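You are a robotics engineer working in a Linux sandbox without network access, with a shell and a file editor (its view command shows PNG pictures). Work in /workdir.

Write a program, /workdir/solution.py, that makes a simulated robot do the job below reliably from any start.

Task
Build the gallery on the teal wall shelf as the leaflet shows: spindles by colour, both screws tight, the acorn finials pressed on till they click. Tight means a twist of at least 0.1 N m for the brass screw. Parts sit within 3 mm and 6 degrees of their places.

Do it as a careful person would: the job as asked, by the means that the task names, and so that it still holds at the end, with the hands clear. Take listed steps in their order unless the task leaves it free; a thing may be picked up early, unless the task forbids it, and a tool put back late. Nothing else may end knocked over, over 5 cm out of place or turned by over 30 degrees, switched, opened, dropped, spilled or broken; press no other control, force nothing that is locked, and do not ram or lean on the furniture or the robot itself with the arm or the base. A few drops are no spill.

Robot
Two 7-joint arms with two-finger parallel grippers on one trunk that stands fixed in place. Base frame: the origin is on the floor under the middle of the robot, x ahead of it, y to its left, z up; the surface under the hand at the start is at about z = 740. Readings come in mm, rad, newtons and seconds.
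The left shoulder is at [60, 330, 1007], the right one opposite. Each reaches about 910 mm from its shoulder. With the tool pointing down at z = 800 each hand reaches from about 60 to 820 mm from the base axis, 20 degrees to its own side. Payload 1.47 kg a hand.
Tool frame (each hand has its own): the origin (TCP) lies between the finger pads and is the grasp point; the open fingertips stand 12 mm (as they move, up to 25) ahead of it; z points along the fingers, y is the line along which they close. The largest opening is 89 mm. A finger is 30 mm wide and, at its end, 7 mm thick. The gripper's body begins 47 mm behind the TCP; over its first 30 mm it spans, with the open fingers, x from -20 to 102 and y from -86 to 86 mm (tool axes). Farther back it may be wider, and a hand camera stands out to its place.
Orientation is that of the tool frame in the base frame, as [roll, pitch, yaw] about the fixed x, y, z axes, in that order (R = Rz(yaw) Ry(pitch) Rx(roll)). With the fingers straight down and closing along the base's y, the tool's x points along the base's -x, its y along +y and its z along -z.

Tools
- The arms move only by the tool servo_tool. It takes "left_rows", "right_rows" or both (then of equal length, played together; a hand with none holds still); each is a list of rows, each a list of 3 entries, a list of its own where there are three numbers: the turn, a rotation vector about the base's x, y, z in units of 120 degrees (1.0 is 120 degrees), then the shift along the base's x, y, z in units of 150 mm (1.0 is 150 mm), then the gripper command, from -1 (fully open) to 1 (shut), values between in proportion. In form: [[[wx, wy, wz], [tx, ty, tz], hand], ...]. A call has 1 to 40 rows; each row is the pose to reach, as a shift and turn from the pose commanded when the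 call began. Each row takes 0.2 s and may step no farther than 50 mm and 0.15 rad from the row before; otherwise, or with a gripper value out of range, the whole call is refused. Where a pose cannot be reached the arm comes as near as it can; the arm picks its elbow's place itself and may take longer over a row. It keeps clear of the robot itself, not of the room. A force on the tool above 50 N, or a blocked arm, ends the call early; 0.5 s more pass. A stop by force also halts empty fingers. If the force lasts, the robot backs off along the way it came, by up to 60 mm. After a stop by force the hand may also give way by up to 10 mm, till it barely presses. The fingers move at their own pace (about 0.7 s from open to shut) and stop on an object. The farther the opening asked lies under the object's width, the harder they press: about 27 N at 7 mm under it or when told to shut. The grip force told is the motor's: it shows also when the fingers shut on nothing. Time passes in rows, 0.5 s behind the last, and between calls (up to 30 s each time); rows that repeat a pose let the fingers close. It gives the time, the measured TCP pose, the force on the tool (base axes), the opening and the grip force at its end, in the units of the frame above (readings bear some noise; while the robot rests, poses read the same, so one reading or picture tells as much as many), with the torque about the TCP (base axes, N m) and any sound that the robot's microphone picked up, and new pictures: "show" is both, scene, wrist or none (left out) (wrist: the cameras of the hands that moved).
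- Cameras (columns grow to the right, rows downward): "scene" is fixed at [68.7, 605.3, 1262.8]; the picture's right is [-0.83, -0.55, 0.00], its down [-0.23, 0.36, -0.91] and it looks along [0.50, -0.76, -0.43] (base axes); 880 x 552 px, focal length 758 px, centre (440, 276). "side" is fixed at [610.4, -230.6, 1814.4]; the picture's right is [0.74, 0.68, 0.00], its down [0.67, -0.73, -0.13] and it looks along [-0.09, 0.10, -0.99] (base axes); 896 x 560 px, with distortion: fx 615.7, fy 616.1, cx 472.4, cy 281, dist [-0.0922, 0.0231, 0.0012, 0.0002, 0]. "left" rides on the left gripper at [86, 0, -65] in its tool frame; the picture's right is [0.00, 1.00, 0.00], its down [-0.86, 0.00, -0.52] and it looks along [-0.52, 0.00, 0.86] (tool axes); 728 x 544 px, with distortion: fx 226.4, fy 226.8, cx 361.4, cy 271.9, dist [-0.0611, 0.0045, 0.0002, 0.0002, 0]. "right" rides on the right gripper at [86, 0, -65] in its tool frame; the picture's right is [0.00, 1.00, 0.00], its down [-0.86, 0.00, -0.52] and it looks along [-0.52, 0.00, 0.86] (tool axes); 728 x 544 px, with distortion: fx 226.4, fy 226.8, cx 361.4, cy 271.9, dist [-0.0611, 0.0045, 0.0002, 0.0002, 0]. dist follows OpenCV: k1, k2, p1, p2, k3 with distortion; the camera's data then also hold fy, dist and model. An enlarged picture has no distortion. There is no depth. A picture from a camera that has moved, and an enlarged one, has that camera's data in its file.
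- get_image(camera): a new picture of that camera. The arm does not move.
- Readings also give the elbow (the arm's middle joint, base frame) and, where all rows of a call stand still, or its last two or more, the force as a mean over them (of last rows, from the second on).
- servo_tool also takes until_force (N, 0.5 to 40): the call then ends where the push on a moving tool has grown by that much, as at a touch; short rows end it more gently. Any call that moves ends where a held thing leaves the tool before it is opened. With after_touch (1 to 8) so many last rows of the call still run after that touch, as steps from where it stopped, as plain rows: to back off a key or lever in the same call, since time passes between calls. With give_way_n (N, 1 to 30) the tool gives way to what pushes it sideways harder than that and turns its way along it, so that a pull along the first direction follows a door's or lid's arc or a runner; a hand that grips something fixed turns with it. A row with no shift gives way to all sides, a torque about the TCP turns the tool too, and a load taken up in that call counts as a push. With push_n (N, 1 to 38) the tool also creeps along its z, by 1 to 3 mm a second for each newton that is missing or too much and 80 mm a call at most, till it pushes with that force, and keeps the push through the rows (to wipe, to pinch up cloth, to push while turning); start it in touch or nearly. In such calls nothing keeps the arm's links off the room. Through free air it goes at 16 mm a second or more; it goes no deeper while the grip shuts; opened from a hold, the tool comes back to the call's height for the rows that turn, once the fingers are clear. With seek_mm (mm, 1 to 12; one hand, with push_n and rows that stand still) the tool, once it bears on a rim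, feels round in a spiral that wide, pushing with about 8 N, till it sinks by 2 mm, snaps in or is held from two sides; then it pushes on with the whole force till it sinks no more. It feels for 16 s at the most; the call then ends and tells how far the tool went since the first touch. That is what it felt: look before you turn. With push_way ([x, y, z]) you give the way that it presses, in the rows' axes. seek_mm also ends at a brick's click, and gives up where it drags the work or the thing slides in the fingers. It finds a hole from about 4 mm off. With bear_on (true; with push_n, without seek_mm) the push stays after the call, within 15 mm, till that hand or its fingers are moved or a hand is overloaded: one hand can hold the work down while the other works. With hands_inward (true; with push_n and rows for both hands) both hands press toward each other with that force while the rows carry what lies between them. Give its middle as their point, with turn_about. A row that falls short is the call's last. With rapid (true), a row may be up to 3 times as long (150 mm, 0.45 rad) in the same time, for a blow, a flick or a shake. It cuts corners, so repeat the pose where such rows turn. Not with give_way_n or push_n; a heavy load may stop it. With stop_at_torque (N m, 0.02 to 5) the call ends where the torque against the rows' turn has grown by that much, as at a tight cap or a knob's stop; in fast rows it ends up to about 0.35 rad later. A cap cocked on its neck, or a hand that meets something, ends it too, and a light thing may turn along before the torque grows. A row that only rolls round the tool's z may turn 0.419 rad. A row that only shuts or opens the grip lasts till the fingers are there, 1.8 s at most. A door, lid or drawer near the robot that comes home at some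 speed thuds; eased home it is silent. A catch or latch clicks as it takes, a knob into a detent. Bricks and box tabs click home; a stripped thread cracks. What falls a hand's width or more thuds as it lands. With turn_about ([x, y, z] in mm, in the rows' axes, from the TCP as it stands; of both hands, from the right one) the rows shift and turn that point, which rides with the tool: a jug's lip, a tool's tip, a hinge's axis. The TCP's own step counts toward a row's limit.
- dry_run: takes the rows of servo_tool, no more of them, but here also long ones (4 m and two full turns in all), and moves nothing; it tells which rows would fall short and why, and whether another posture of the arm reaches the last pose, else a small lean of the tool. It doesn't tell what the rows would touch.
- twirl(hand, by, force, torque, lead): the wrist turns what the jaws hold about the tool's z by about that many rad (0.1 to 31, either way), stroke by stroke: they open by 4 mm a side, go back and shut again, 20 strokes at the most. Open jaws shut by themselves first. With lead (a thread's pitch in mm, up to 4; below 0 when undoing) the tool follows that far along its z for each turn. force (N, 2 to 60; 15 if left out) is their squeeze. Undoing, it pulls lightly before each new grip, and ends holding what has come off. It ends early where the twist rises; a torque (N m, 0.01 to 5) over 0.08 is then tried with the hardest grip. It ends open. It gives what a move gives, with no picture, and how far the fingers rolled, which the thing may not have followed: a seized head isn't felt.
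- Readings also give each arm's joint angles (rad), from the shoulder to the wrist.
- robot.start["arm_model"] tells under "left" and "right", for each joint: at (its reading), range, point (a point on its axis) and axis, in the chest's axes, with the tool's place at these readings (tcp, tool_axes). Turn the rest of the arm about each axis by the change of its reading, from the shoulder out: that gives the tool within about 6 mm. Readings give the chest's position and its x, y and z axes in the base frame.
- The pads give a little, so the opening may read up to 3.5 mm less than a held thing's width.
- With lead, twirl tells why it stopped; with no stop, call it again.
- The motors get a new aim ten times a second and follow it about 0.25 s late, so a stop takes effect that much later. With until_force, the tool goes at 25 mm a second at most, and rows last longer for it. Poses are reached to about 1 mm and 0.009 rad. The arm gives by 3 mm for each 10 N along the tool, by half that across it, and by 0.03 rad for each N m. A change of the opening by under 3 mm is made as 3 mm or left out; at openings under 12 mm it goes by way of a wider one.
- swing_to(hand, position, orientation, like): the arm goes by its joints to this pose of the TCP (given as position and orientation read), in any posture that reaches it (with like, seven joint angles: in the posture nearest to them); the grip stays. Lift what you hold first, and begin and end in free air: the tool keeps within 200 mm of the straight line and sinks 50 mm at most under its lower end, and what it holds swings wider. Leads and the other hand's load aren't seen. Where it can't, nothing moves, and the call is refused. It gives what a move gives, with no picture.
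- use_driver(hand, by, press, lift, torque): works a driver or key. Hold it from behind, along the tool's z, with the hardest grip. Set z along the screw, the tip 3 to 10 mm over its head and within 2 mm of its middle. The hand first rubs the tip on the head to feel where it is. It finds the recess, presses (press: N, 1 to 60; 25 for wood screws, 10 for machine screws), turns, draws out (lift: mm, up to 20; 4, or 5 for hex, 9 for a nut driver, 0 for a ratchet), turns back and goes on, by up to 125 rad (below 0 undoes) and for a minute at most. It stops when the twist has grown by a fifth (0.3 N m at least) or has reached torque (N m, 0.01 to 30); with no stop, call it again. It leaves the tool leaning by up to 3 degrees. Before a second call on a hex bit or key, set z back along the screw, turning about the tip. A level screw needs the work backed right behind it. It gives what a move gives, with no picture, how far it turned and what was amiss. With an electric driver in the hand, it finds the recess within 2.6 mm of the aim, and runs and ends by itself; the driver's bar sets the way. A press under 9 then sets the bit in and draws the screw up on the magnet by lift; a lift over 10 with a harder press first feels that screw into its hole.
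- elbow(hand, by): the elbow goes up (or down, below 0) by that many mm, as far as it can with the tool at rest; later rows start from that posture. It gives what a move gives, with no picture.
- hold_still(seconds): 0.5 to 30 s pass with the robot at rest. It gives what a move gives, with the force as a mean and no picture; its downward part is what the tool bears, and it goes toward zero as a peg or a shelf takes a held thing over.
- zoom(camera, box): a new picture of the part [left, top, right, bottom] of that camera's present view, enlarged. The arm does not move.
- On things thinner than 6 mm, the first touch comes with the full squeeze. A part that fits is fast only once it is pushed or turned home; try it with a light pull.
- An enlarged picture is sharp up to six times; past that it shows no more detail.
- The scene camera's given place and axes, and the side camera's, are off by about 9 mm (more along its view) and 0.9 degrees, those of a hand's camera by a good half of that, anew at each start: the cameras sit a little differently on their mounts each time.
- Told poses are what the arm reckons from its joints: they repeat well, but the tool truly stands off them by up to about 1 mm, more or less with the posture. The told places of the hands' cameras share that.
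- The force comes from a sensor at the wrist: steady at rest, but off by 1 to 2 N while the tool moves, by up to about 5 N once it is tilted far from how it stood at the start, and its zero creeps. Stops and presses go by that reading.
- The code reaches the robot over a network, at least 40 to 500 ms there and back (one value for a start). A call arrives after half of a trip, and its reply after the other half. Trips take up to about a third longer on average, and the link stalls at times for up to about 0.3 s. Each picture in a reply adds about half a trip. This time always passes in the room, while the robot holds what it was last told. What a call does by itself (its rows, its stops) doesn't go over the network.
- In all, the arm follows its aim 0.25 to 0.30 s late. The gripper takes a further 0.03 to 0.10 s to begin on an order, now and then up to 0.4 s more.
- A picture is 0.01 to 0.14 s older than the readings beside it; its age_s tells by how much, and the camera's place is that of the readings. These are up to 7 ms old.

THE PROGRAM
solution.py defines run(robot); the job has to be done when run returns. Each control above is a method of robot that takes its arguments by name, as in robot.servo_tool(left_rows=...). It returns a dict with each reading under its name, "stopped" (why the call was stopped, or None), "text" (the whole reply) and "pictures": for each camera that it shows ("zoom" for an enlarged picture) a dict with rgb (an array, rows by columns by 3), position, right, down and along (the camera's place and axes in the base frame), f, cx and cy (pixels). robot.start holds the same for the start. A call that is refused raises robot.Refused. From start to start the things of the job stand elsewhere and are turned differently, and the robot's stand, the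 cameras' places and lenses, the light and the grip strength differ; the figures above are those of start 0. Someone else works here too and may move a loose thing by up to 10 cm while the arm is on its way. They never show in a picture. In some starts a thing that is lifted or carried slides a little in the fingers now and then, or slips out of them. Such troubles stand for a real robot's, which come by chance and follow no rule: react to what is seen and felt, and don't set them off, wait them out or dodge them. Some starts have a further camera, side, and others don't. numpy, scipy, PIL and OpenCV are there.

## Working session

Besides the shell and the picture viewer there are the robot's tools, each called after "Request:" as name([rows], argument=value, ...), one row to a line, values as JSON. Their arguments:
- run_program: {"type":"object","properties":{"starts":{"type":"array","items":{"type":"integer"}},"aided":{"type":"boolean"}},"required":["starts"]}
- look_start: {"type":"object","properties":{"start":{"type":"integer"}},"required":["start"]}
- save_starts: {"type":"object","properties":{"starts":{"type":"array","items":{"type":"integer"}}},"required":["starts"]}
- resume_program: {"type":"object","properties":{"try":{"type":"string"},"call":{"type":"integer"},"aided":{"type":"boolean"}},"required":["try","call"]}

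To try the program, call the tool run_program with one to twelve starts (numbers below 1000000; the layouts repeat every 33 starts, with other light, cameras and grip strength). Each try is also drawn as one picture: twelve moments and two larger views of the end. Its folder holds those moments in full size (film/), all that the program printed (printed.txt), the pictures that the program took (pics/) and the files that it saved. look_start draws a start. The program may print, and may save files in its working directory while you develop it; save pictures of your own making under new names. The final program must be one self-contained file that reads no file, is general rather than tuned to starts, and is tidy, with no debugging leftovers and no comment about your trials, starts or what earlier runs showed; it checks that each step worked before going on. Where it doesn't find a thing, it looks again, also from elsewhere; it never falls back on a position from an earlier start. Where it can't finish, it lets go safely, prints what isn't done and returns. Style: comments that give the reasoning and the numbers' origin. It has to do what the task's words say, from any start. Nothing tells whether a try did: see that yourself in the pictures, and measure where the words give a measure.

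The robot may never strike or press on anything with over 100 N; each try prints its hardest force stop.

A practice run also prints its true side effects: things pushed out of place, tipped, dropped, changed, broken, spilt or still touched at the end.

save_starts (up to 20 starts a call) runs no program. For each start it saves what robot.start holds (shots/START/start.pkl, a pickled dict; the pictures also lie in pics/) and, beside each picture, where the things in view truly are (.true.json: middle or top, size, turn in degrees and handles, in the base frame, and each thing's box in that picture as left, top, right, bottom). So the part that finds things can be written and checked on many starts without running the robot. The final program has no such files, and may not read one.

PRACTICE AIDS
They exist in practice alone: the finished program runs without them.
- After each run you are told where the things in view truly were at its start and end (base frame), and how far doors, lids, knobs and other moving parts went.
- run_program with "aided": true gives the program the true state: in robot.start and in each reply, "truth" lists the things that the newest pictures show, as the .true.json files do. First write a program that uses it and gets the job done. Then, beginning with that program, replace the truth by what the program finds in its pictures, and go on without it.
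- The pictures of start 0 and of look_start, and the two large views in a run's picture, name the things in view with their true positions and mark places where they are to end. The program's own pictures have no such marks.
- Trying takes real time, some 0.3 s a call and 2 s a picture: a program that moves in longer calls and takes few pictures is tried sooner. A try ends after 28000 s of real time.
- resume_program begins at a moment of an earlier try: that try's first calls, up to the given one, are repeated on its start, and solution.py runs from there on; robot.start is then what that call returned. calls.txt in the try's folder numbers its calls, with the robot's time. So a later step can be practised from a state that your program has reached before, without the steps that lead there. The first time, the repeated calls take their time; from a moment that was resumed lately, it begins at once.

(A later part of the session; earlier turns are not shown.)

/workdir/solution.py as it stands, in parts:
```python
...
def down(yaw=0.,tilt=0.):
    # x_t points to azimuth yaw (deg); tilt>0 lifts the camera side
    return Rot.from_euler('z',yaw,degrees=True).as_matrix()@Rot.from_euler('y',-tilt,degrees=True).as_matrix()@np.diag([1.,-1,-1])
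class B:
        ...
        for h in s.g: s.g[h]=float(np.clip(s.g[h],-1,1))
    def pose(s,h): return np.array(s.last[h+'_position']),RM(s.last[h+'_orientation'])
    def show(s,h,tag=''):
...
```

View /workdir/pics/m1.png

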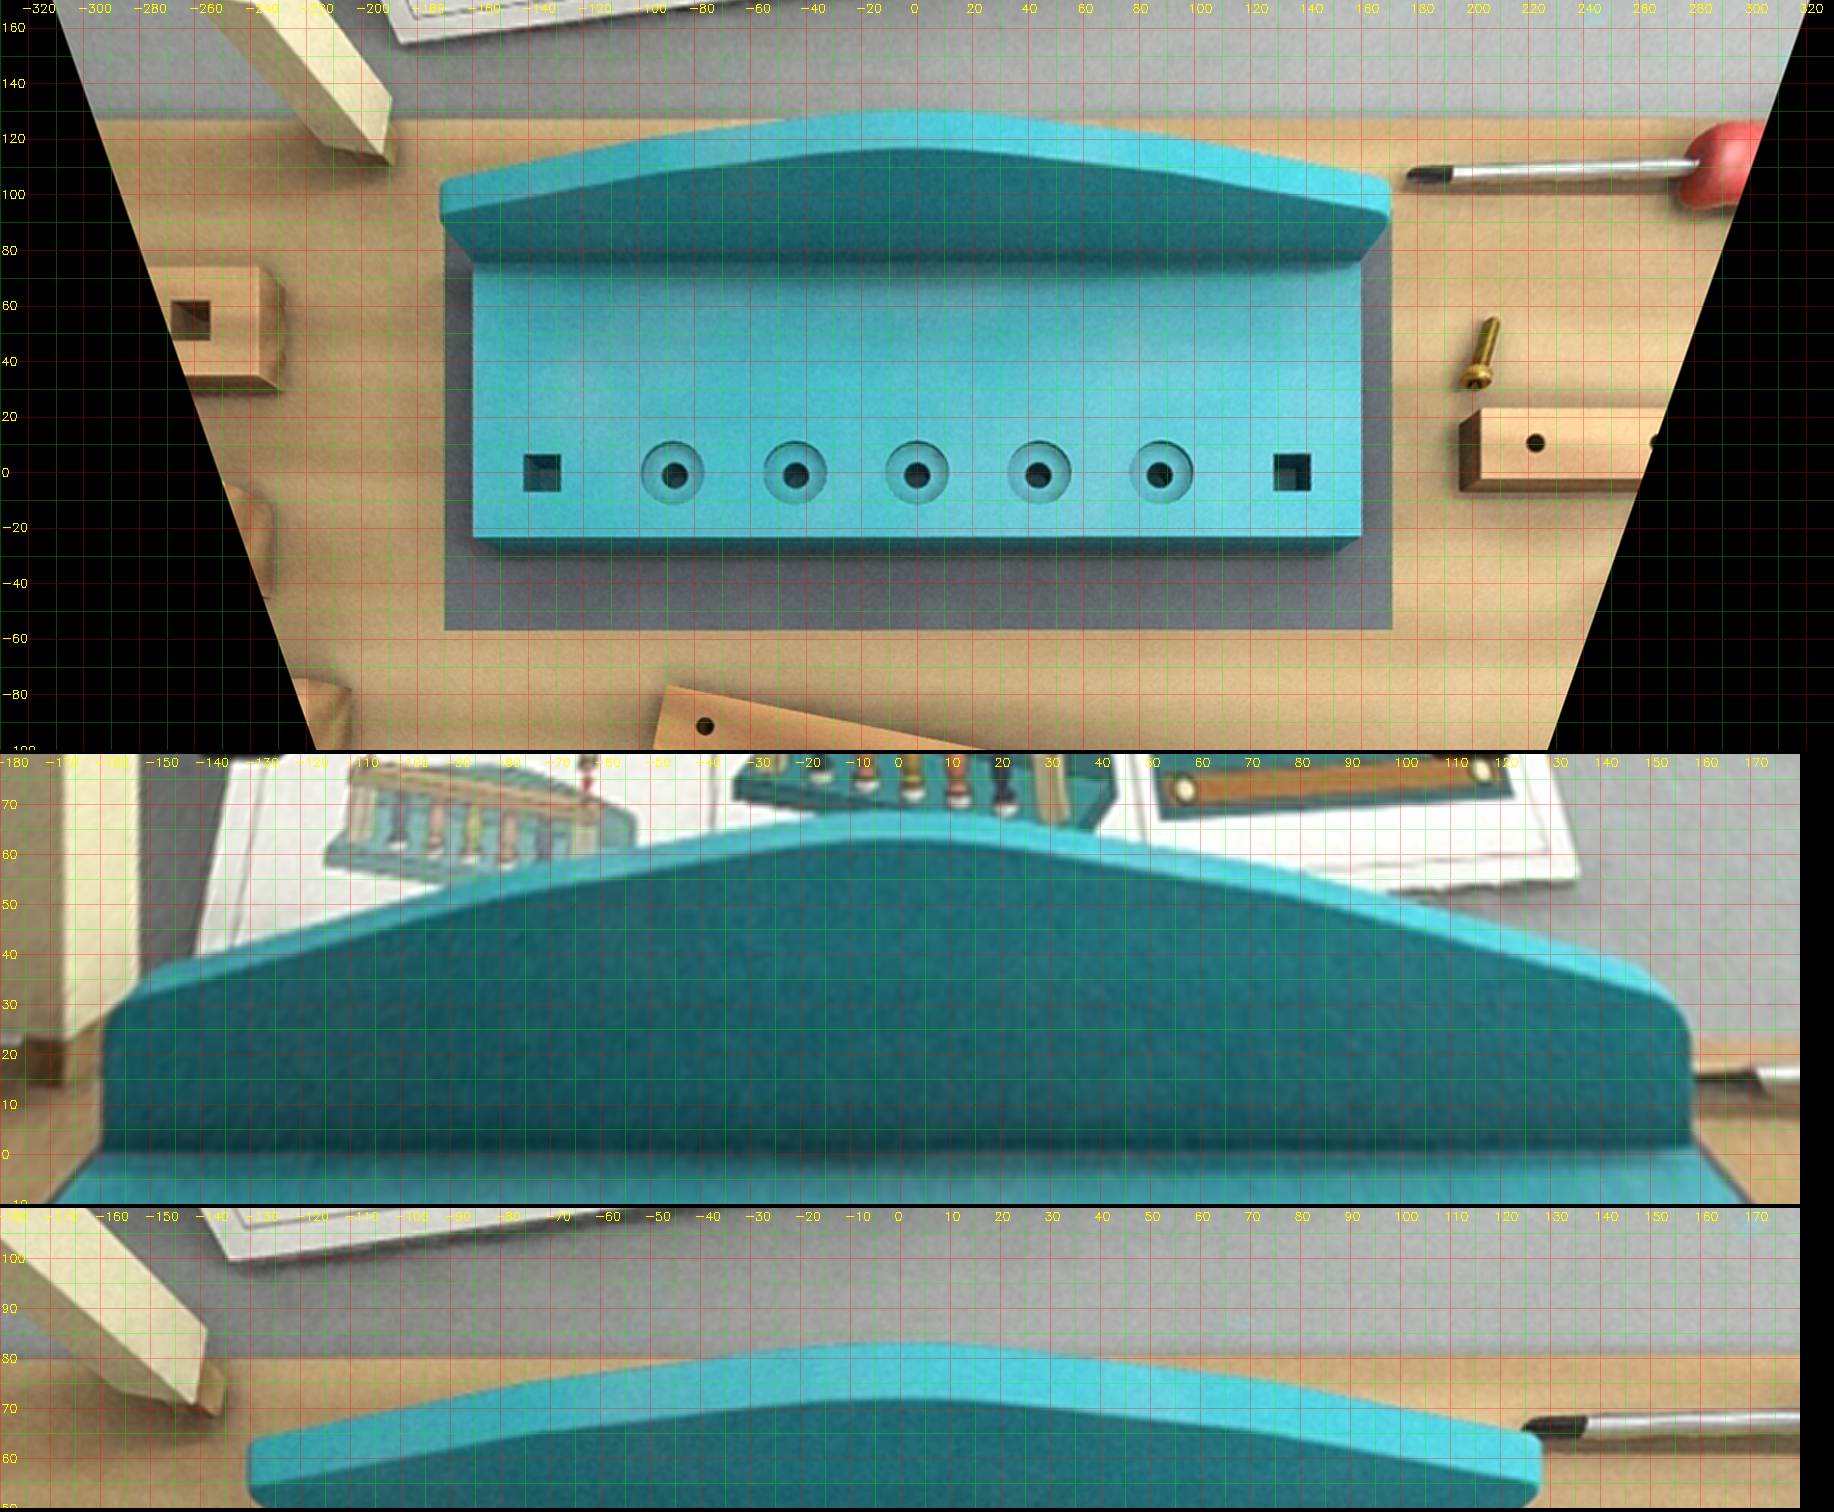

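```bash
mkdir -p /workdir/src /workdir/dev; cd /workdir; cat > src/a_head.py <<'E'
"""Builds the gallery on the teal shelf in the order of the leaflet.

Posts, ferrules, spindles (blue, orange, yellow, orange, blue), rail, screws, finials.

Everything is found with the two hand cameras, by laying the edges of a measured model of each
part over the pictures. The shelf is also the target on which both cameras are calibrated. For each
part a planner picks a hand and a grip that fit at both ends of the move; the part is measured again
just before it is gripped, and once more in the hand together with its seat, so that neither a moved
part nor a slide in the fingers nor the arm's own error ends up in the result.

Lengths are in mm, angles in rad unless they say otherwise, poses are 4 x 4 matrices.
"""
import itertools

import cv2
import numpy as np
from scipy.spatial.transform import Rotation

EX, EY, UP = np.eye(3)
DEG = np.pi / 180


class Trouble(Exception):
    """A step did not work out; whoever asked for it looks again and may try anew."""


def unit(v):
    return v / (np.linalg.norm(v, axis=-1, keepdims=True) + 1e-12)


def rz(a):
    c, s, o = np.cos(a), np.sin(a), np.zeros(np.shape(a))
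    return np.stack([c, -s, o, s, c, o, o, o, o + 1], -1).reshape(np.shape(a) + (3, 3))


def ry(a):
    c, s, o = np.cos(a), np.sin(a), np.zeros(np.shape(a))
    return np.stack([c, o, s, o, o + 1, o, -s, o, c], -1).reshape(np.shape(a) + (3, 3))


def turn(vector):
    return Rotation.from_rotvec(vector).as_matrix()


def turn_between(a, b):
    """The rotation vector, in base axes, that takes pose a's orientation to pose b's."""
    return Rotation.from_matrix(b[:3, :3] @ a[:3, :3].T).as_rotvec()


def frame(rotation=np.eye(3), origin=(0, 0, 0)):
    pose = np.eye(4)
    pose[:3, :3], pose[:3, 3] = rotation, origin
    return pose


def apply(pose, points):
    return np.asarray(points, float) @ pose[:3, :3].T + pose[:3, 3]


def shifted(pose, shift):
    return frame(pose[:3, :3], pose[:3, 3] + shift)


def turned(pose, vector, pivot):
    rotation = turn(vector)
    return frame(rotation, pivot - rotation @ pivot) @ pose


def blend(a, b, share):
    return frame(turn(share * turn_between(a, b)) @ a[:3, :3], a[:3, 3] + share * (b[:3, 3] - a[:3, 3]))


def angle_between(a, b):
    return float(np.arccos(np.clip(unit(a) @ unit(b), -1, 1)))


def azimuth(v):
    return float(np.arctan2(v[1], v[0]))


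def tool_axes(yaw, tilt=0.0):
    """Fingers down, the camera side toward `yaw`; a tilt above 0 lifts the camera side."""
    return rz(yaw) @ ry(-tilt) @ np.diag([1.0, -1, -1])


inverse = np.linalg.inv
E
cat > src/b_shapes.py <<'E'


# ---------------------------------------------------------------------------------------------
# Shapes: coarse solids to keep clear of, and exact edges to lay over pictures
# ---------------------------------------------------------------------------------------------

class Solids:
    """A set of boxes and upright drums, each with a pose and half sizes."""

    def __init__(self, poses=np.zeros((0, 4, 4)), halves=np.zeros((0, 3)), drums=np.zeros(0, bool)):
        self.poses, self.halves, self.drums = poses, halves, drums

    def __add__(self, other):
        return Solids(np.concatenate([self.poses, other.poses]), np.concatenate([self.halves, other.halves]),
                      np.concatenate([self.drums, other.drums]))

    def moved(self, pose):
        return Solids(pose @ self.poses, self.halves, self.drums)

    def grown(self, margin):
        return Solids(self.poses, self.halves + margin, self.drums)

    def local(self, points):
        return (points[None] - self.poses[:, None, :3, 3]) @ self.poses[:, :3, :3]

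    def distances(self, points):
        """Signed distance of each point (columns) from each solid (rows)."""
        q = np.abs(self.local(points))
        q[self.drums, :, 0] = np.hypot(q[self.drums, :, 0], q[self.drums, :, 1])
        q[self.drums, :, 1] = 0
        q -= self.halves[:, None]
        return np.sqrt((np.maximum(q, 0) ** 2).sum(2)) + np.minimum(q.max(2), 0)

    def distance(self, points):
        return self.distances(points).min(0, initial=1e4)

    def near(self, point, radius):
        keep = self.distances(point[None])[:, 0] < radius
        return Solids(self.poses[keep], self.halves[keep], self.drums[keep])

    def hide(self, points, eye):
        """Which points cannot be seen from the eye. Drums count as their boxes."""
        start = self.local(points)
        way = self.local(eye[None]) - start
        way[np.abs(way) < 1e-9] = 1e-9
        a, b = (-self.halves[:, None] - start) / way, (self.halves[:, None] - start) / way
        enter, leave = np.minimum(a, b).max(2), np.maximum(a, b).min(2)
        return ((enter < leave) & (leave > 0) & (enter < 1)).any(0)

    def skin(self, step):
        """Points all over the boxes' faces, at most `step` apart."""
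        points = []
        for pose, half in zip(self.poses, self.halves):
            grid = np.stack(np.meshgrid(*[np.linspace(-h, h, int(np.ceil(2 * h / step)) + 1) for h in half]), -1)
            grid = grid.reshape(-1, 3)
            points.append(apply(pose, grid[(np.abs(grid) > half - 1e-6).any(1)]))
        return np.concatenate(points)


def box(x, y, z):
    low, high = np.array([x, y, z], float).T
    return Solids(frame(origin=(low + high) / 2)[None], np.abs(high - low)[None] / 2, np.array([False]))


def drum(radius, z):
    return Solids(frame(origin=(0, 0, np.mean(z)))[None], np.array([[radius, radius, (z[1] - z[0]) / 2]]),
                  np.array([True]))


def bar(start, end, half_width, half_thickness):
    """A box between two points of the y-z plane, `half_width` to each side along x."""
    start, end = np.array([0, *start], float), np.array([0, *end], float)
    along = unit(end - start)
    pose = frame(np.stack([EX, np.cross(along, EX), along], 1), (start + end) / 2)
    return Solids(pose[None], np.array([[half_width, half_thickness, np.linalg.norm(end - start) / 2]]),
                  np.array([False]))


def edges(points, tangents, normal_a, normal_b, sharp):
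    """Short pieces of edge, one a row: middle, direction times length, both faces' normals, sharp or not."""
    columns = [np.broadcast_to(c, np.shape(points)) for c in (points, tangents, normal_a, normal_b)]
    return np.hstack(columns + [np.full((len(points), 1), float(sharp))])


def line_edges(start, end, normal_a, normal_b, step=1.5):
    start, end = np.array(start, float), np.array(end, float)
    count = max(1, round(np.linalg.norm(end - start) / step))
    points = start + (np.arange(count)[:, None] + 0.5) / count * (end - start)
    return edges(points, (end - start) / count, normal_a, normal_b, True)


def box_edges(x, y, z, step=1.5):
    bounds, found = np.array([x, y, z], float), []
    for along, i, j in itertools.product(range(3), (0, 1), (0, 1)):
        a, b = (along + 1) % 3, (along + 2) % 3
        start, end = bounds[:, 0].copy(), bounds[:, 1].copy()
        start[a] = end[a] = bounds[a, i]
        start[b] = end[b] = bounds[b, j]
        found.append(line_edges(start, end, np.eye(3)[a] * (2 * i - 1), np.eye(3)[b] * (2 * j - 1), step))
    return np.vstack(found)


def rim_edges(centre, radius, facing=UP, count=24):
    """The rim of a round hole in a face that looks up or down."""
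    ring = rz(np.arange(count) * 2 * np.pi / count)
    return edges(centre + ring[:, :, 0] * radius, ring[:, :, 1] * radius * 2 * np.pi / count, facing, facing, True)


def square_rim_edges(centre, half):
    corners = centre + half * np.array([[1, 1, 0], [-1, 1, 0], [-1, -1, 0], [1, -1, 0]])
    return np.vstack([line_edges(corners[i - 1], corners[i], UP, UP) for i in range(4)])


def turned_edges(profile, count=40):
    """Edges of a turned part, from its (radius, height) profile that runs from the foot to the top."""
    pitch = 2 * np.pi / count
    profile = np.array([(0, profile[0][1]), *profile, (0, profile[-1][1])], float)
    ways = np.diff(profile, axis=0)
    normals = unit(np.stack([ways[:, 1], 0 * ways[:, 1], -ways[:, 0]], 1))
    ring, before, after = (rz((np.arange(count) + k) * pitch) for k in (0, -0.5, 0.5))
    found = []
    for i in range(1, len(profile) - 1):
        radius, height = profile[i]
        found.append(edges(after @ [radius, 0, height], after[:, :, 1] * radius * pitch, after @ normals[i - 1],
                           after @ normals[i], angle_between(normals[i - 1], normals[i]) > 55 * DEG))
        pieces = max(1, round(np.hypot(*ways[i]) / 1.5)) if i < len(profile) - 2 else 0
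        for k in range(pieces):
            radius, height = profile[i] + (k + 0.5) / pieces * ways[i]
            found.append(edges(ring @ [radius, 0, height], ring @ [ways[i, 0], 0, ways[i, 1]] / pieces,
                               before @ normals[i], after @ normals[i], False))
    return np.vstack(found)


class Shape:
    """A thing's geometry in its own frame. A turned part has a profile about its z axis."""

    def __init__(self, solids, *edge_sets, profile=None):
        self.solids = solids
        self.profile = None if profile is None else np.array(profile, float)
        self.edges = np.vstack(edge_sets + (() if profile is None else (turned_edges(profile),)))
        self.low, self.high = self.edges[:, :3].min(0), self.edges[:, :3].max(0)
        self.middle = (self.low + self.high) / 2
        self.radius = float(np.linalg.norm(self.high - self.low) / 2)
        self.points = self.edges[np.unique(np.round(self.edges[:, :3] / 3), axis=0, return_index=True)[1], :3]

    def edges_seen_from(self, eye):
        """Points and tangents of the outline and of the sharp edges; the eye is in the shape's frame."""
        sight = unit(eye - self.edges[:, :3])
        a, b = (self.edges[:, 6:9] * sight).sum(1), (self.edges[:, 9:12] * sight).sum(1)
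        keep = (a * b < 0) | ((self.edges[:, 12] > 0) & (np.maximum(a, b) > 0.1))
        points, tangents, sight = self.edges[keep, :3], self.edges[keep, 3:6], sight[keep]
        if self.profile is None:
            hidden = self.solids.grown(-0.3).hide(points + sight, eye)
        else:
            ray = points[:, None] + sight[:, None] * np.geomspace(1.5, 2 * self.radius, 24)[:, None]
            radius = np.interp(ray[..., 2], self.profile[:, 1], self.profile[:, 0], left=0, right=0)
            hidden = (np.hypot(ray[..., 0], ray[..., 1]) < radius - 0.25).any(1)
        return points[~hidden], tangents[~hidden]


# All sizes were measured in calibrated close-ups. A part's origin is the middle of its foot and its
# z axis points up once it is built in. The shelf's origin is the middle hole in its top face, with
# x toward the backboard and y along the row of holes.
PITCH, POST_Y = 44.0, 135.0
SHELF_HEIGHT, RECESS, TENON, POST_LENGTH, RAIL_HEIGHT = 20.0, 3.0, 15.0, 85.0, 16.0
FERRULE_HEIGHT, SPINDLE_PIN, SHANK, SCREW_LENGTH = 14.0, 25.0, 22.0, 27.0

SHELF = Shape(
    sum((box((76, 87), (-y, y), (0, z)) for y, z in ((160, 37), (135, 45), (110, 52), (80, 59), (45, 65))),
        box((-23, 87), (-160, 160), (-SHELF_HEIGHT, 0))),
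    *(rim_edges((0, i * PITCH, 0), 11.53, count=32) for i in range(-2, 3)),
    *(rim_edges((0, i * PITCH, -RECESS), 4.7, count=16) for i in range(-2, 3)),
    *(square_rim_edges((0, y, 0), 6.75) for y in (-POST_Y, POST_Y)),
    *(line_edges((-23, y, 0), (70, y, 0), UP, UP, 3) for y in (-160, 160)),
    line_edges((-23, -160, 0), (-23, 160, 0), UP, UP, 3))
SHELF.solids = SHELF.solids
POST = Shape(
    box((-11, 11), (-11, 11), (TENON, POST_LENGTH)) + box((-6.5, 6.5), (-6.5, 6.5), (0, TENON)),
    box_edges((-10.85, 10.85), (-10.85, 10.85), (TENON + 0.15, POST_LENGTH - 0.15)),
    box_edges((-6.4, 6.4), (-6.4, 6.4), (0.1, TENON + 2)), rim_edges((0, 0, POST_LENGTH), 3.2, count=16))
FERRULE = Shape(
    drum(11, (0, FERRULE_HEIGHT)), rim_edges((0, 0, FERRULE_HEIGHT), 5.3), rim_edges((0, 0, 0), 5.3, -UP),
    profile=[(11, 0), (11, FERRULE_HEIGHT)])
SPINDLE = Shape(
    drum(4.5, (0, 91)) + drum(9, (SPINDLE_PIN, 62)) + drum(7, (62, 85)),
    profile=[(3.5, 0), (4.45, 1), (4.45, 25), (8.5, 25.01), (8.5, 29), (5.5, 33), (9, 44), (9, 50), (8.4, 56),
             (5, 71), (7, 75.5), (5, 79.5), (7, 82.5), (7, 84.5), (4, 84.51), (4, 88), (2, 91)])
RAIL = Shape(
    box((-12, 12), (-152, 152), (0, RAIL_HEIGHT)), box_edges((-12, 12), (-152, 152), (0, RAIL_HEIGHT), 2.5),
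    *(rim_edges((0, y, RAIL_HEIGHT), 3.3, count=20) for y in (-POST_Y, POST_Y)))
SCREW = Shape(
    drum(3, (0, SHANK)) + drum(5.7, (SHANK, SCREW_LENGTH)),
    profile=[(2.1, 0), (2.9, 1.2), (2.9, SHANK), (5.7, SHANK + 0.01), (5.7, 25.3), (4.2, SCREW_LENGTH)])
FINIAL = Shape(
    drum(11, (0, 9)) + drum(9.8, (9, 25)) + drum(5, (25, 29)), rim_edges((0, 0, 0), 6.6, -UP),
    profile=[(11, 0), (11, 8.7), (6.9, 11), (9.3, 15), (9.8, 17), (9.3, 19), (6.6, 24.8), (4.2, 27.2), (0.8, 29)])


def finger_tip(opening):
    """How far the fingertips stand ahead of the TCP: they swing on 55 mm links (checked by touch)."""
    return np.sqrt(55.0 ** 2 - (opening / 2 - 8.5) ** 2) - 30.0


FINGER_HALF_WIDTH, FINGER_CORNER, PAD_LENGTH = 16.0, 3.0, 40.0
HAND_BODY = (box((-21, 24), (-50, 50), (-75, -46)) + box((-32, 34), (-52, 52), (-140, -75))
             + box((-53, -32), (-20, 20), (-124, -84)) + box((-42, 42), (-42, 42), (-215, -140))
             + box((-14, 14), (-14, 14), (-14, 14)).moved(frame(ry(-31 * DEG), (94, 0, -79)))
             + box((-30, 30), (-6, 6), (-6, 6)).moved(frame(ry(-33 * DEG), (60, 0, -108))))


def finger_solids(opening):
    """Both fingers in the tool frame: their plates, and what carries the plates."""
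    tip, half = finger_tip(opening), opening / 2
    corner = (np.interp(opening, (10, 40, 89), (53, 66, 82)), np.interp(opening, (10, 40, 89), (-44, -51, -69)))
    plate = box((-FINGER_HALF_WIDTH, FINGER_HALF_WIDTH), (half, half + 7), (tip - 41, tip))
    links = (box((-8.5, 8.5), (half + 7, half + 13.5), (tip - 42, tip - 8.5))
             + box((-14, 14), (half + 2, half + 18), (tip - 70, tip - 41))
             + bar((half + 11, tip - 47), corner, 7.5, 7) + bar(corner, (42, -80), 7.5, 7))
    flip = frame(rz(np.pi))
    return plate + plate.moved(flip), links + links.moved(flip)
E
sed -i '/^SHELF.solids = SHELF.solids$/d' src/b_shapes.py
cat > src/c_vision.py <<'E'


# ---------------------------------------------------------------------------------------------
# Vision: pictures, and fitting a shape's edges to them
# ---------------------------------------------------------------------------------------------

def camera_pose(picture):
    axes = np.stack([picture["right"], picture["down"], picture["along"]], 1)
    return frame(Rotation.from_matrix(axes).as_matrix(), picture["position"])


def to_lab(rgb):
    return cv2.cvtColor(rgb.astype(np.float32) / 255, cv2.COLOR_RGB2Lab)


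def sample(image, pixels):
    pixels = pixels.astype(np.float32)
    return cv2.remap(image, pixels[..., 0], pixels[..., 1], cv2.INTER_LINEAR, borderMode=cv2.BORDER_REPLICATE)


class View:
    """An enlarged (so undistorted) picture of a hand camera, with the hand as it stood."""

    def __init__(self, picture, arm):
        self.rgb, self.f = picture["rgb"], picture["f"]
        self.centre = np.array([picture["cx"], picture["cy"]]) - 0.5
        self.size = np.array(self.rgb.shape[1::-1])
        self.mount = arm.mount
        self.told, self.told_tool = camera_pose(picture), arm.told_pose
        self.opening = arm.opening
        self.lab = cv2.GaussianBlur(to_lab(self.rgb), (0, 0), 0.8)

    @property
    def pose(self):
        return shifted(self.told, self.mount.offset) @ self.mount.correction

    @property
    def tool(self):
        return shifted(self.told_tool, self.mount.offset)

    @property
    def eye(self):
        return self.pose[:3, 3]

    @property
    def hand(self):
        plates, links = finger_solids(self.opening)
        return (plates.grown(0.4) + links.grown(1) + box((-21, 28), (-54, 54), (-120, -45))).moved(self.tool)

    def project(self, points):
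        local = apply(inverse(self.pose), points)
        return local[..., :2] / np.maximum(local[..., 2:], 1) * self.f + self.centre

    def shows(self, points, border=4):
        pixels = self.project(points)
        return ((pixels > border) & (pixels < self.size - 1 - border)).all(-1)

    def scale(self, point):
        """Pixels to a millimetre at that point."""
        return self.f / max((point - self.eye) @ self.pose[:3, 2], 1)

    def outline(self, shape, pose, others=Solids()):
        """The shape's edges that this picture shows: points and tangents in the base frame."""
        points, tangents = shape.edges_seen_from(apply(inverse(pose), self.eye))
        points, tangents = apply(pose, points), tangents @ pose[:3, :3].T
        keep = self.shows(points)
        points, tangents = points[keep], tangents[keep]
        keep = ~(self.hand + others).hide(points + unit(self.eye - points), self.eye)
        return points[keep], tangents[keep]

    def match(self, points, tangents, reach):
        """Looks across each piece of edge, `reach` mm to each side, for the picture's edge.

        Gives for each piece how its image moves across the edge as the point moves (px per mm), how
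        far off the picture's edge lies (px), its contrast and the piece's length (px).
        """
        pixels = self.project(points)
        along = self.project(points + tangents / 2) - self.project(points - tangents / 2)
        length, along = np.linalg.norm(along, axis=1), unit(along)
        across = along @ [[0, 1], [-1, 0]]
        slope = np.stack([((self.project(points + 0.01 * e) - pixels) * across).sum(1) * 100 for e in np.eye(3)], 1)
        span = max(2.0, reach * self.scale(points.mean(0)))
        steps = np.arange(-np.ceil(span) - 1.5, np.ceil(span) + 1.6, 0.5)
        line = pixels[:, None] + steps[:, None] * across[:, None]
        colours = sum(sample(self.lab, line + k * along[:, None]) for k in (-2, -1, 0, 1, 2)) / 5
        # Colour counts for more than lightness, which shadows and highlights change as well.
        contrast = np.linalg.norm((colours[:, 4:] - colours[:, :-4]) * (1, 1.5, 1.5), axis=2)
        steps, rows = steps[2:-2], np.arange(len(points))
        before, here, after = contrast[:, :-2], contrast[:, 1:-1], contrast[:, 2:]
        merit = np.sqrt(here) * ((here >= before) & (here > after)) * np.exp(-(steps[1:-1] / span) ** 2)
        best = merit.argmax(1)
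        before, here, after = before[rows, best], here[rows, best], after[rows, best]
        offset = steps[1:-1][best] + 0.25 * (before - after) / np.minimum(before - 2 * here + after, -1e-6)
        found = merit[rows, best] > 0
        return slope, np.where(found, offset, span), np.where(found, here, 0), length


EDGE_CONTRAST = 2.5  # Lab units over two pixels; grain and wood figure stay under it


def edge_weights(contrast, length):
    return np.clip(contrast / EDGE_CONTRAST - 0.7, 0, 1) * np.minimum(length / 4, 1)


def robust_step(jacobian, offsets, weights, tolerance, prior):
    """One Gauss-Newton step in units of the prior's spread; edges beyond the tolerance fade out."""
    step = np.zeros(len(prior))
    for _ in range(5):
        w = weights / (1 + ((offsets - jacobian @ step) / tolerance) ** 2) ** 2
        step = np.linalg.solve(jacobian.T @ (jacobian * w[:, None]) + np.eye(len(prior)),
                               jacobian.T @ (w * offsets) - prior)
    return step


def fit(shape, guess, views, spread, reach=2.0, axes=np.eye(3), others=Solids(), pivot=None):
    """The pose near the guess at which the shape's edges meet the pictures' edges.

    `spread` says how far the guess may be off: three shifts and three turns along `axes`.
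    """
    spread, state, pose = np.array(spread, float), np.zeros(6), guess
    pivot = apply(guess, shape.middle) if pivot is None else pivot
    for span in reach * np.array([1, 0.7, 0.5, 0.35, 0.25, 0.2]):
        rows = []
        for view in views:
            points, tangents = view.outline(shape, pose, others)
            if len(points) > 5:
                slope, offsets, contrast, length = view.match(points, tangents, span)
                lever = np.cross(points - pivot - axes @ (state * spread)[:3], slope)
                tolerance = np.full(len(points), max(0.8, 0.5 * span * view.scale(pivot)))
                rows.append((np.hstack([slope @ axes, lever @ axes]) * spread, offsets,
                             edge_weights(contrast, length), tolerance))
        if not rows:
            break
        state += robust_step(*map(np.concatenate, zip(*rows)), state)
        change = state * spread
        pose = shifted(turned(guess, axes @ change[3:], pivot), axes @ change[:3])
    return pose


def agreement(shape, pose, views, others=Solids(), tolerance=0.35):
    """The share of the shape's visible edges that the pictures bear out, and those edges' length in mm."""
    good = total = 0.0
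    for view in views:
        points, tangents = view.outline(shape, pose, others)
        if len(points) > 5:
            scale = view.scale(points.mean(0))
            _, offsets, contrast, length = view.match(points, tangents, 2 * tolerance)
            near = np.abs(offsets) < max(1.0, tolerance * scale)
            good += (length * near * np.clip(contrast / EDGE_CONTRAST - 0.5, 0, 1)).sum() / scale
            total += length.sum() / scale
    return good / max(total, 1e-6), total


class Plan:
    """A picture laid flat on a level plane, where moving a thing only shifts its outline."""

    def __init__(self, view, centre, half, step):
        self.view, self.centre, self.step = view, np.array(centre, float), step
        self.count = int(half / step)
        ticks = np.arange(-self.count, self.count + 1) * step
        self.grid = self.centre + np.stack(np.meshgrid(ticks, ticks, [0.0], indexing="ij"), -1)[:, :, 0]
        blur = 0.4 * step * view.scale(self.centre)
        lab = cv2.GaussianBlur(view.lab, (0, 0), blur) if blur > 0.6 else view.lab
        self.lab = sample(lab, view.project(self.grid))
        self.strength = None

    def edge_strength(self):
        """For eight directions: how clear an edge of that direction is at or next to each cell, 0 to 1."""
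        if self.strength is None:
            lab = self.lab * np.float32([1, 1.5, 1.5])
            dx, dy = cv2.Sobel(lab, -1, 0, 1) / 4, cv2.Sobel(lab, -1, 1, 0) / 4
            xx, xy, yy = (dx * dx).sum(2), (dx * dy).sum(2), (dy * dy).sum(2)
            power = [np.sqrt(np.maximum(xx * np.cos(a) ** 2 + xy * np.sin(2 * a) + yy * np.sin(a) ** 2, 0))
                     for a in np.arange(8) * np.pi / 8]
            clear = [np.maximum(power[k] - 1.5 * power[(k + 4) % 8] - 1, 0).astype(np.float32) for k in range(8)]
            self.strength = np.stack([cv2.dilate(c / (c + 5), np.ones((2, 2))) for c in clear])
        return self.strength

    def cells(self, points):
        eye = self.view.eye
        flat = eye + (points - eye) * (self.centre[2] - eye[2]) / np.minimum(points[:, 2:] - eye[2], -1)
        return (flat - self.centre)[:, :2] / self.step + self.count

    def slide(self, shape, pose, radius, others=Solids(), pieces=80):
        """Slides the shape by up to `radius` to where its edges fit best; gives the fit and the pose."""
        points, tangents = self.view.outline(shape, pose, others)
        if len(points) < 8:
            return 0.0, pose
        ways = self.cells(points + tangents / 2) - self.cells(points - tangents / 2)
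        lengths = np.cumsum(np.linalg.norm(ways, axis=1))
        chosen = np.searchsorted(lengths, (np.arange(pieces) + 0.5) / pieces * lengths[-1])
        cells = np.round(self.cells(points[chosen]) + 0.5).astype(int)
        direction = np.round(np.arctan2(ways[chosen, 1], ways[chosen, 0]) / (np.pi / 8) + 4).astype(int) % 8
        r, strength = int(radius / self.step), self.edge_strength()
        inside = ((cells >= r) & (cells <= 2 * self.count - r)).all(1)
        total = np.zeros((2 * r + 1, 2 * r + 1), np.float32)
        for k, (i, j) in zip(direction[inside], cells[inside]):
            total += strength[k, i - r:i + r + 1, j - r:j + r + 1]
        i, j = np.unravel_index(total.argmax(), total.shape)
        eye = self.view.eye
        gain = self.step * (eye[2] - points[:, 2].mean()) / (eye[2] - self.centre[2])
        return float(total[i, j]) / pieces, shifted(pose, gain * np.array([i - r, j - r, 0]))


def blobs(mask):
    """The connected patches of a mask as arrays of cell indices, the largest first."""
    count, labels, stats, _ = cv2.connectedComponentsWithStats(mask.astype(np.uint8))
    found = []
    for k in 1 + np.argsort(-stats[1:, 4]):
        left, top, width, height, _ = stats[k]
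        found.append(np.argwhere(labels[top:top + height, left:left + width] == k) + (top, left))
    return found
E
cat > src/d_arm.py <<'E'


# ---------------------------------------------------------------------------------------------
# The arms
# ---------------------------------------------------------------------------------------------

# The links with all joints at 0 and the joints' ranges, from robot.start["arm_model"].
UPPER_ARM, FOREARM, WRIST = np.array([[52.5, 0, 293.0], [-77.5, 0, 342.5], [-76.0, 0, 246.8]])
JOINT_LOW = np.array([-3.054, -2.024, -3.054, -0.052, -3.054, -1.658, -3.054])
JOINT_HIGH = np.array([3.054, 2.059, 3.054, 3.159, 3.054, 3.106, 3.054])
STRETCHED = np.arctan2(52.5, 293.0) + np.arctan2(77.5, 342.5)  # the elbow joint with the arm straight
FULL_OPENING = 88.8


class Mount:
    """What calibration finds for one hand: its camera's error, and the arm's against the other arm."""

    def __init__(self):
        self.correction, self.offset = np.eye(4), np.zeros(3)


_hand_points = {}


def hand_points(opening):
    """Points all over the hand (tool frame), and the gap that each is to keep from other things.

    The finger plates must work right down on a surface, so they are modelled closely, round corners
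    and all; the rest is known less well and keeps more room.
    """
    key = round(opening)
    if key not in _hand_points:
        plates, links = finger_solids(opening)
        fine = plates.skin(4.1)
        corner = np.array([FINGER_HALF_WIDTH, finger_tip(opening)]) - FINGER_CORNER
        beyond = np.stack([np.abs(fine[:, 0]), fine[:, 2]], 1) - corner
        sharp = (beyond > 0).all(1)
        fine[sharp, 0] -= 0.3 * FINGER_CORNER * np.sign(fine[sharp, 0])
        fine[sharp, 2] -= 0.3 * FINGER_CORNER
        groups = [(fine, 0.0), (links.skin(8), 2.0), (HAND_BODY.skin(14), 5.0)]
        _hand_points[key] = (np.concatenate([g for g, _ in groups]),
                             np.concatenate([np.full(len(g), gap) for g, gap in groups]))
    return _hand_points[key]


def hand_room(pose, opening, solids):
    """How much room the hand has at this pose, beyond the gaps it should keep."""
    points, gaps = hand_points(opening)
    near = solids.near(apply(pose, (20, 0, -90)), 190)
    return float((near.distance(apply(pose, points)) - gaps).min())


class Arm:
    """One arm: its kinematics, its moves and its camera. Poses are in the frame common to both arms."""

    def __init__(self, robot, name):
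        self.robot, self.name = robot, name
        self.side = 1 if name == "left" else -1
        self.shoulder = np.array(robot.start["arm_model"][name]["point"][0]) + robot.start["chest position"]
        self.mount = Mount()
        self.reading = robot.start
        self.aim = self.told_pose  # the pose last commanded, from which servo rows count
        self.grip = FULL_OPENING  # the opening last commanded
        self.load = np.zeros((0, 3))  # points of what the hand holds, in the tool frame
        self.lens = robot.start["pictures"][name]
        self.camera = inverse(self.told_pose) @ camera_pose(self.lens)

    # ----- readings

    def value(self, what):
        return np.array(self.reading[f"{self.name}_{what}"], float)

    @property
    def told_pose(self):
        return frame(Rotation.from_euler("xyz", self.value("orientation")).as_matrix(), self.value("position"))

    @property
    def pose(self):
        return shifted(self.told_pose, self.mount.offset)

    @property
    def joints(self):
        return self.value("joint angles")

    @property
    def opening(self):
        return float(self.value("gripper_width"))

    # ----- kinematics

    def forward(self, q):
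        """The tool's pose at these joint angles, and the places of elbow and wrist."""
        s = -self.side
        upper = rz(s * q[0]) @ ry(q[1]) @ rz(s * q[2])
        fore = upper @ ry(q[3])
        last = fore @ rz(s * q[4]) @ ry(q[5])
        elbow = self.shoulder + self.mount.offset + upper @ UPPER_ARM
        wrist = elbow + fore @ FOREARM
        return frame(last @ rz(s * q[6] + np.pi), wrist + last @ WRIST), elbow, wrist

    def postures(self, pose):
        """Joint angles that reach the pose, in closed form for each of many angles of the last joint."""
        s = -self.side
        q7 = np.linspace(JOINT_LOW[6], JOINT_HIGH[6], 120)
        last = pose[:3, :3] @ rz(-np.pi - s * q7)
        reach = pose[:3, 3] - last @ WRIST - self.shoulder - self.mount.offset
        a, b = np.linalg.norm(UPPER_ARM), np.linalg.norm(FOREARM)
        bend = ((reach ** 2).sum(1) - a * a - b * b) / (2 * a * b)
        q4 = np.arccos(np.clip(bend, -1, 1)) + STRETCHED
        seen = ry(-q4) @ UPPER_ARM + FOREARM  # shoulder to wrist, in the forearm's frame
        # The forearm lies square to joint 6, at a known angle to the line from shoulder to wrist.
        hinge = last[:, :, 1]
        flat = reach - hinge * (reach * hinge).sum(1, keepdims=True)
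        cos = seen[:, 2] / np.linalg.norm(flat, axis=1)
        ok = (np.abs(bend) < 1) & (np.abs(cos) < 1)
        q4, q7, last, reach, seen, hinge, flat, cos = (v[ok] for v in (q4, q7, last, reach, seen, hinge, flat, cos))
        found = []
        for swivel in (1, -1):
            z = unit(flat) * cos[:, None] + swivel * np.cross(hinge, unit(flat)) * np.sqrt(1 - cos ** 2)[:, None]
            x = (reach - seen[:, 2:] * z) / seen[:, :1]
            fore = np.stack([x, np.cross(z, x), z], -1)
            upper, wrist = fore @ ry(-q4), fore.transpose(0, 2, 1) @ last
            q5, q6 = np.arctan2(-wrist[:, 0, 1], wrist[:, 1, 1]), np.arctan2(-wrist[:, 2, 0], wrist[:, 2, 2])
            for lean in (1, -1):
                q1 = np.arctan2(lean * upper[:, 1, 2], lean * upper[:, 0, 2])
                q2 = lean * np.arccos(np.clip(upper[:, 2, 2], -1, 1))
                q3 = np.arctan2(lean * upper[:, 2, 1], -lean * upper[:, 2, 0])
                found.append(np.stack([s * q1, q2, s * q3, q4, s * q5, q6, q7], 1))
        found = np.concatenate(found)
        return found[((found > JOINT_LOW + 0.06) & (found < JOINT_HIGH - 0.06)).all(1)]

    @staticmethod
    def strain(q):
        """How awkward postures are: elbow swung out or low, arm stretched or folded, joints near their ends."""
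        q = np.atleast_2d(q)
        ends = np.maximum(0.35 - np.minimum(q - JOINT_LOW, JOINT_HIGH - q), 0).sum(1)
        return (0.6 * np.abs(q[:, 2]) + 0.25 * np.abs(q[:, 4]) + 0.5 * np.maximum(np.abs(q[:, 0]) - 1.0, 0) + 6 * ends
                + 4 * np.maximum(STRETCHED + 0.5 - q[:, 3], 0) + 3 * np.maximum(-0.5 - q[:, 5], 0))

    def posture(self, pose, near=None, pull=0.15):
        """The easiest posture for the pose and its cost; `pull` is the price of a radian away from `near`."""
        q = self.postures(pose)
        if not len(q):
            return None, np.inf
        cost = self.strain(q)
        if near is not None:
            cost = cost + pull * np.linalg.norm(q - near, axis=1)
        return q[cost.argmin()], float(cost.min())

    def link_room(self, q, solids):
        """Room about the forearm and wrist (50 mm in radius), also from the hand's own camera."""
        pose, elbow, wrist = self.forward(q)
        share = np.linspace(0, 1, 9)[:, None]
        forearm = elbow + share * (wrist - elbow)
        points = np.vstack([forearm, wrist + share[::2] * (apply(pose, (0, 0, -230)) - wrist)])
        to_camera = np.linalg.norm(forearm - apply(pose, (94, 0, -79)), axis=1).min() - 75
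        return min(float(solids.distance(points).min()) - 55, to_camera)

    # ----- moves

    def call(self, control, **arguments):
        try:
            self.reading = getattr(self.robot, control)(**arguments)
        except self.robot.Refused as refusal:
            raise Trouble(f"{control} was refused: {refusal}") from None
        return self.reading

    def servo(self, poses, **options):
        """Leads the tool through the poses, one a row; tells whether something ended the call early."""
        rows = []
        for pose in poses:
            told = shifted(pose, -self.mount.offset)
            rows.append([(turn_between(self.aim, told) / (120 * DEG)).tolist(),
                         ((told[:3, 3] - self.aim[:3, 3]) / 150).tolist(), 1 - 2 * self.grip / FULL_OPENING])
        stopped = self.call("servo_tool", **{f"{self.name}_rows": rows}, **options)["stopped"]
        self.aim = self.told_pose if stopped or "push_n" in options else told
        return bool(stopped)

    @property
    def aimed(self):
        return shifted(self.aim, self.mount.offset)

    def line(self, goal, step=35.0, **options):
        """A straight move with `step` mm a row; tells whether it was ended early."""
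        start = self.aimed
        count = np.ceil(max(np.linalg.norm(goal[:3, 3] - start[:3, 3]) / step,
                            np.linalg.norm(turn_between(start, goal)) / 0.13, 1))
        count = int(min(count, 40))
        return self.servo([blend(start, goal, (i + 1) / count) for i in range(count)], **options)

    def move(self, goal, step=35.0, **options):
        """A straight move that has to arrive."""
        stopped = self.line(goal, step, **options)
        miss = np.linalg.norm(self.pose[:3, 3] - goal[:3, 3]) + 100 * np.linalg.norm(turn_between(self.pose, goal))
        if stopped or miss > 5:
            self.aim = self.told_pose
            raise Trouble(f"the {self.name} hand did not arrive: {self.reading['stopped'] or 'out of reach'}")

    def set_grip(self, opening):
        self.grip = float(np.clip(opening, 0, FULL_OPENING))
        self.servo([self.aimed])

    def swing(self, goal, q):
        told = shifted(goal, -self.mount.offset)
        self.call("swing_to", hand=self.name, position=told[:3, 3].tolist(), like=q.tolist(),
                  orientation=Rotation.from_matrix(told[:3, :3]).as_euler("xyz").tolist())
        self.aim = told
        if self.reading["stopped"]:
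            self.aim = self.told_pose
            raise Trouble(f"the {self.name} arm was stopped: {self.reading['stopped']}")

    def room(self, pose, solids):
        """The room of the hand and of its load at this pose."""
        opening = self.opening if len(self.load) else self.grip
        return min(hand_room(pose, opening, solids), float(solids.distance(apply(pose, self.load)).min(initial=1e4)))

    def line_is_clear(self, start, goal, solids, margin):
        """Whether a straight move keeps the margin, or at least the room that its tighter end has."""
        count = int(max(np.linalg.norm(goal[:3, 3] - start[:3, 3]) / 12,
                        np.linalg.norm(turn_between(start, goal)) / 0.1)) + 2
        rooms = [self.room(blend(start, goal, share), solids) for share in np.linspace(0, 1, count)]
        return min(rooms) >= min(margin, rooms[0] - 0.5, rooms[-1] - 0.5)

    def follow(self, start, goal, q):
        """The posture in which a straight move from posture q ends, or None if the arm cannot make it."""
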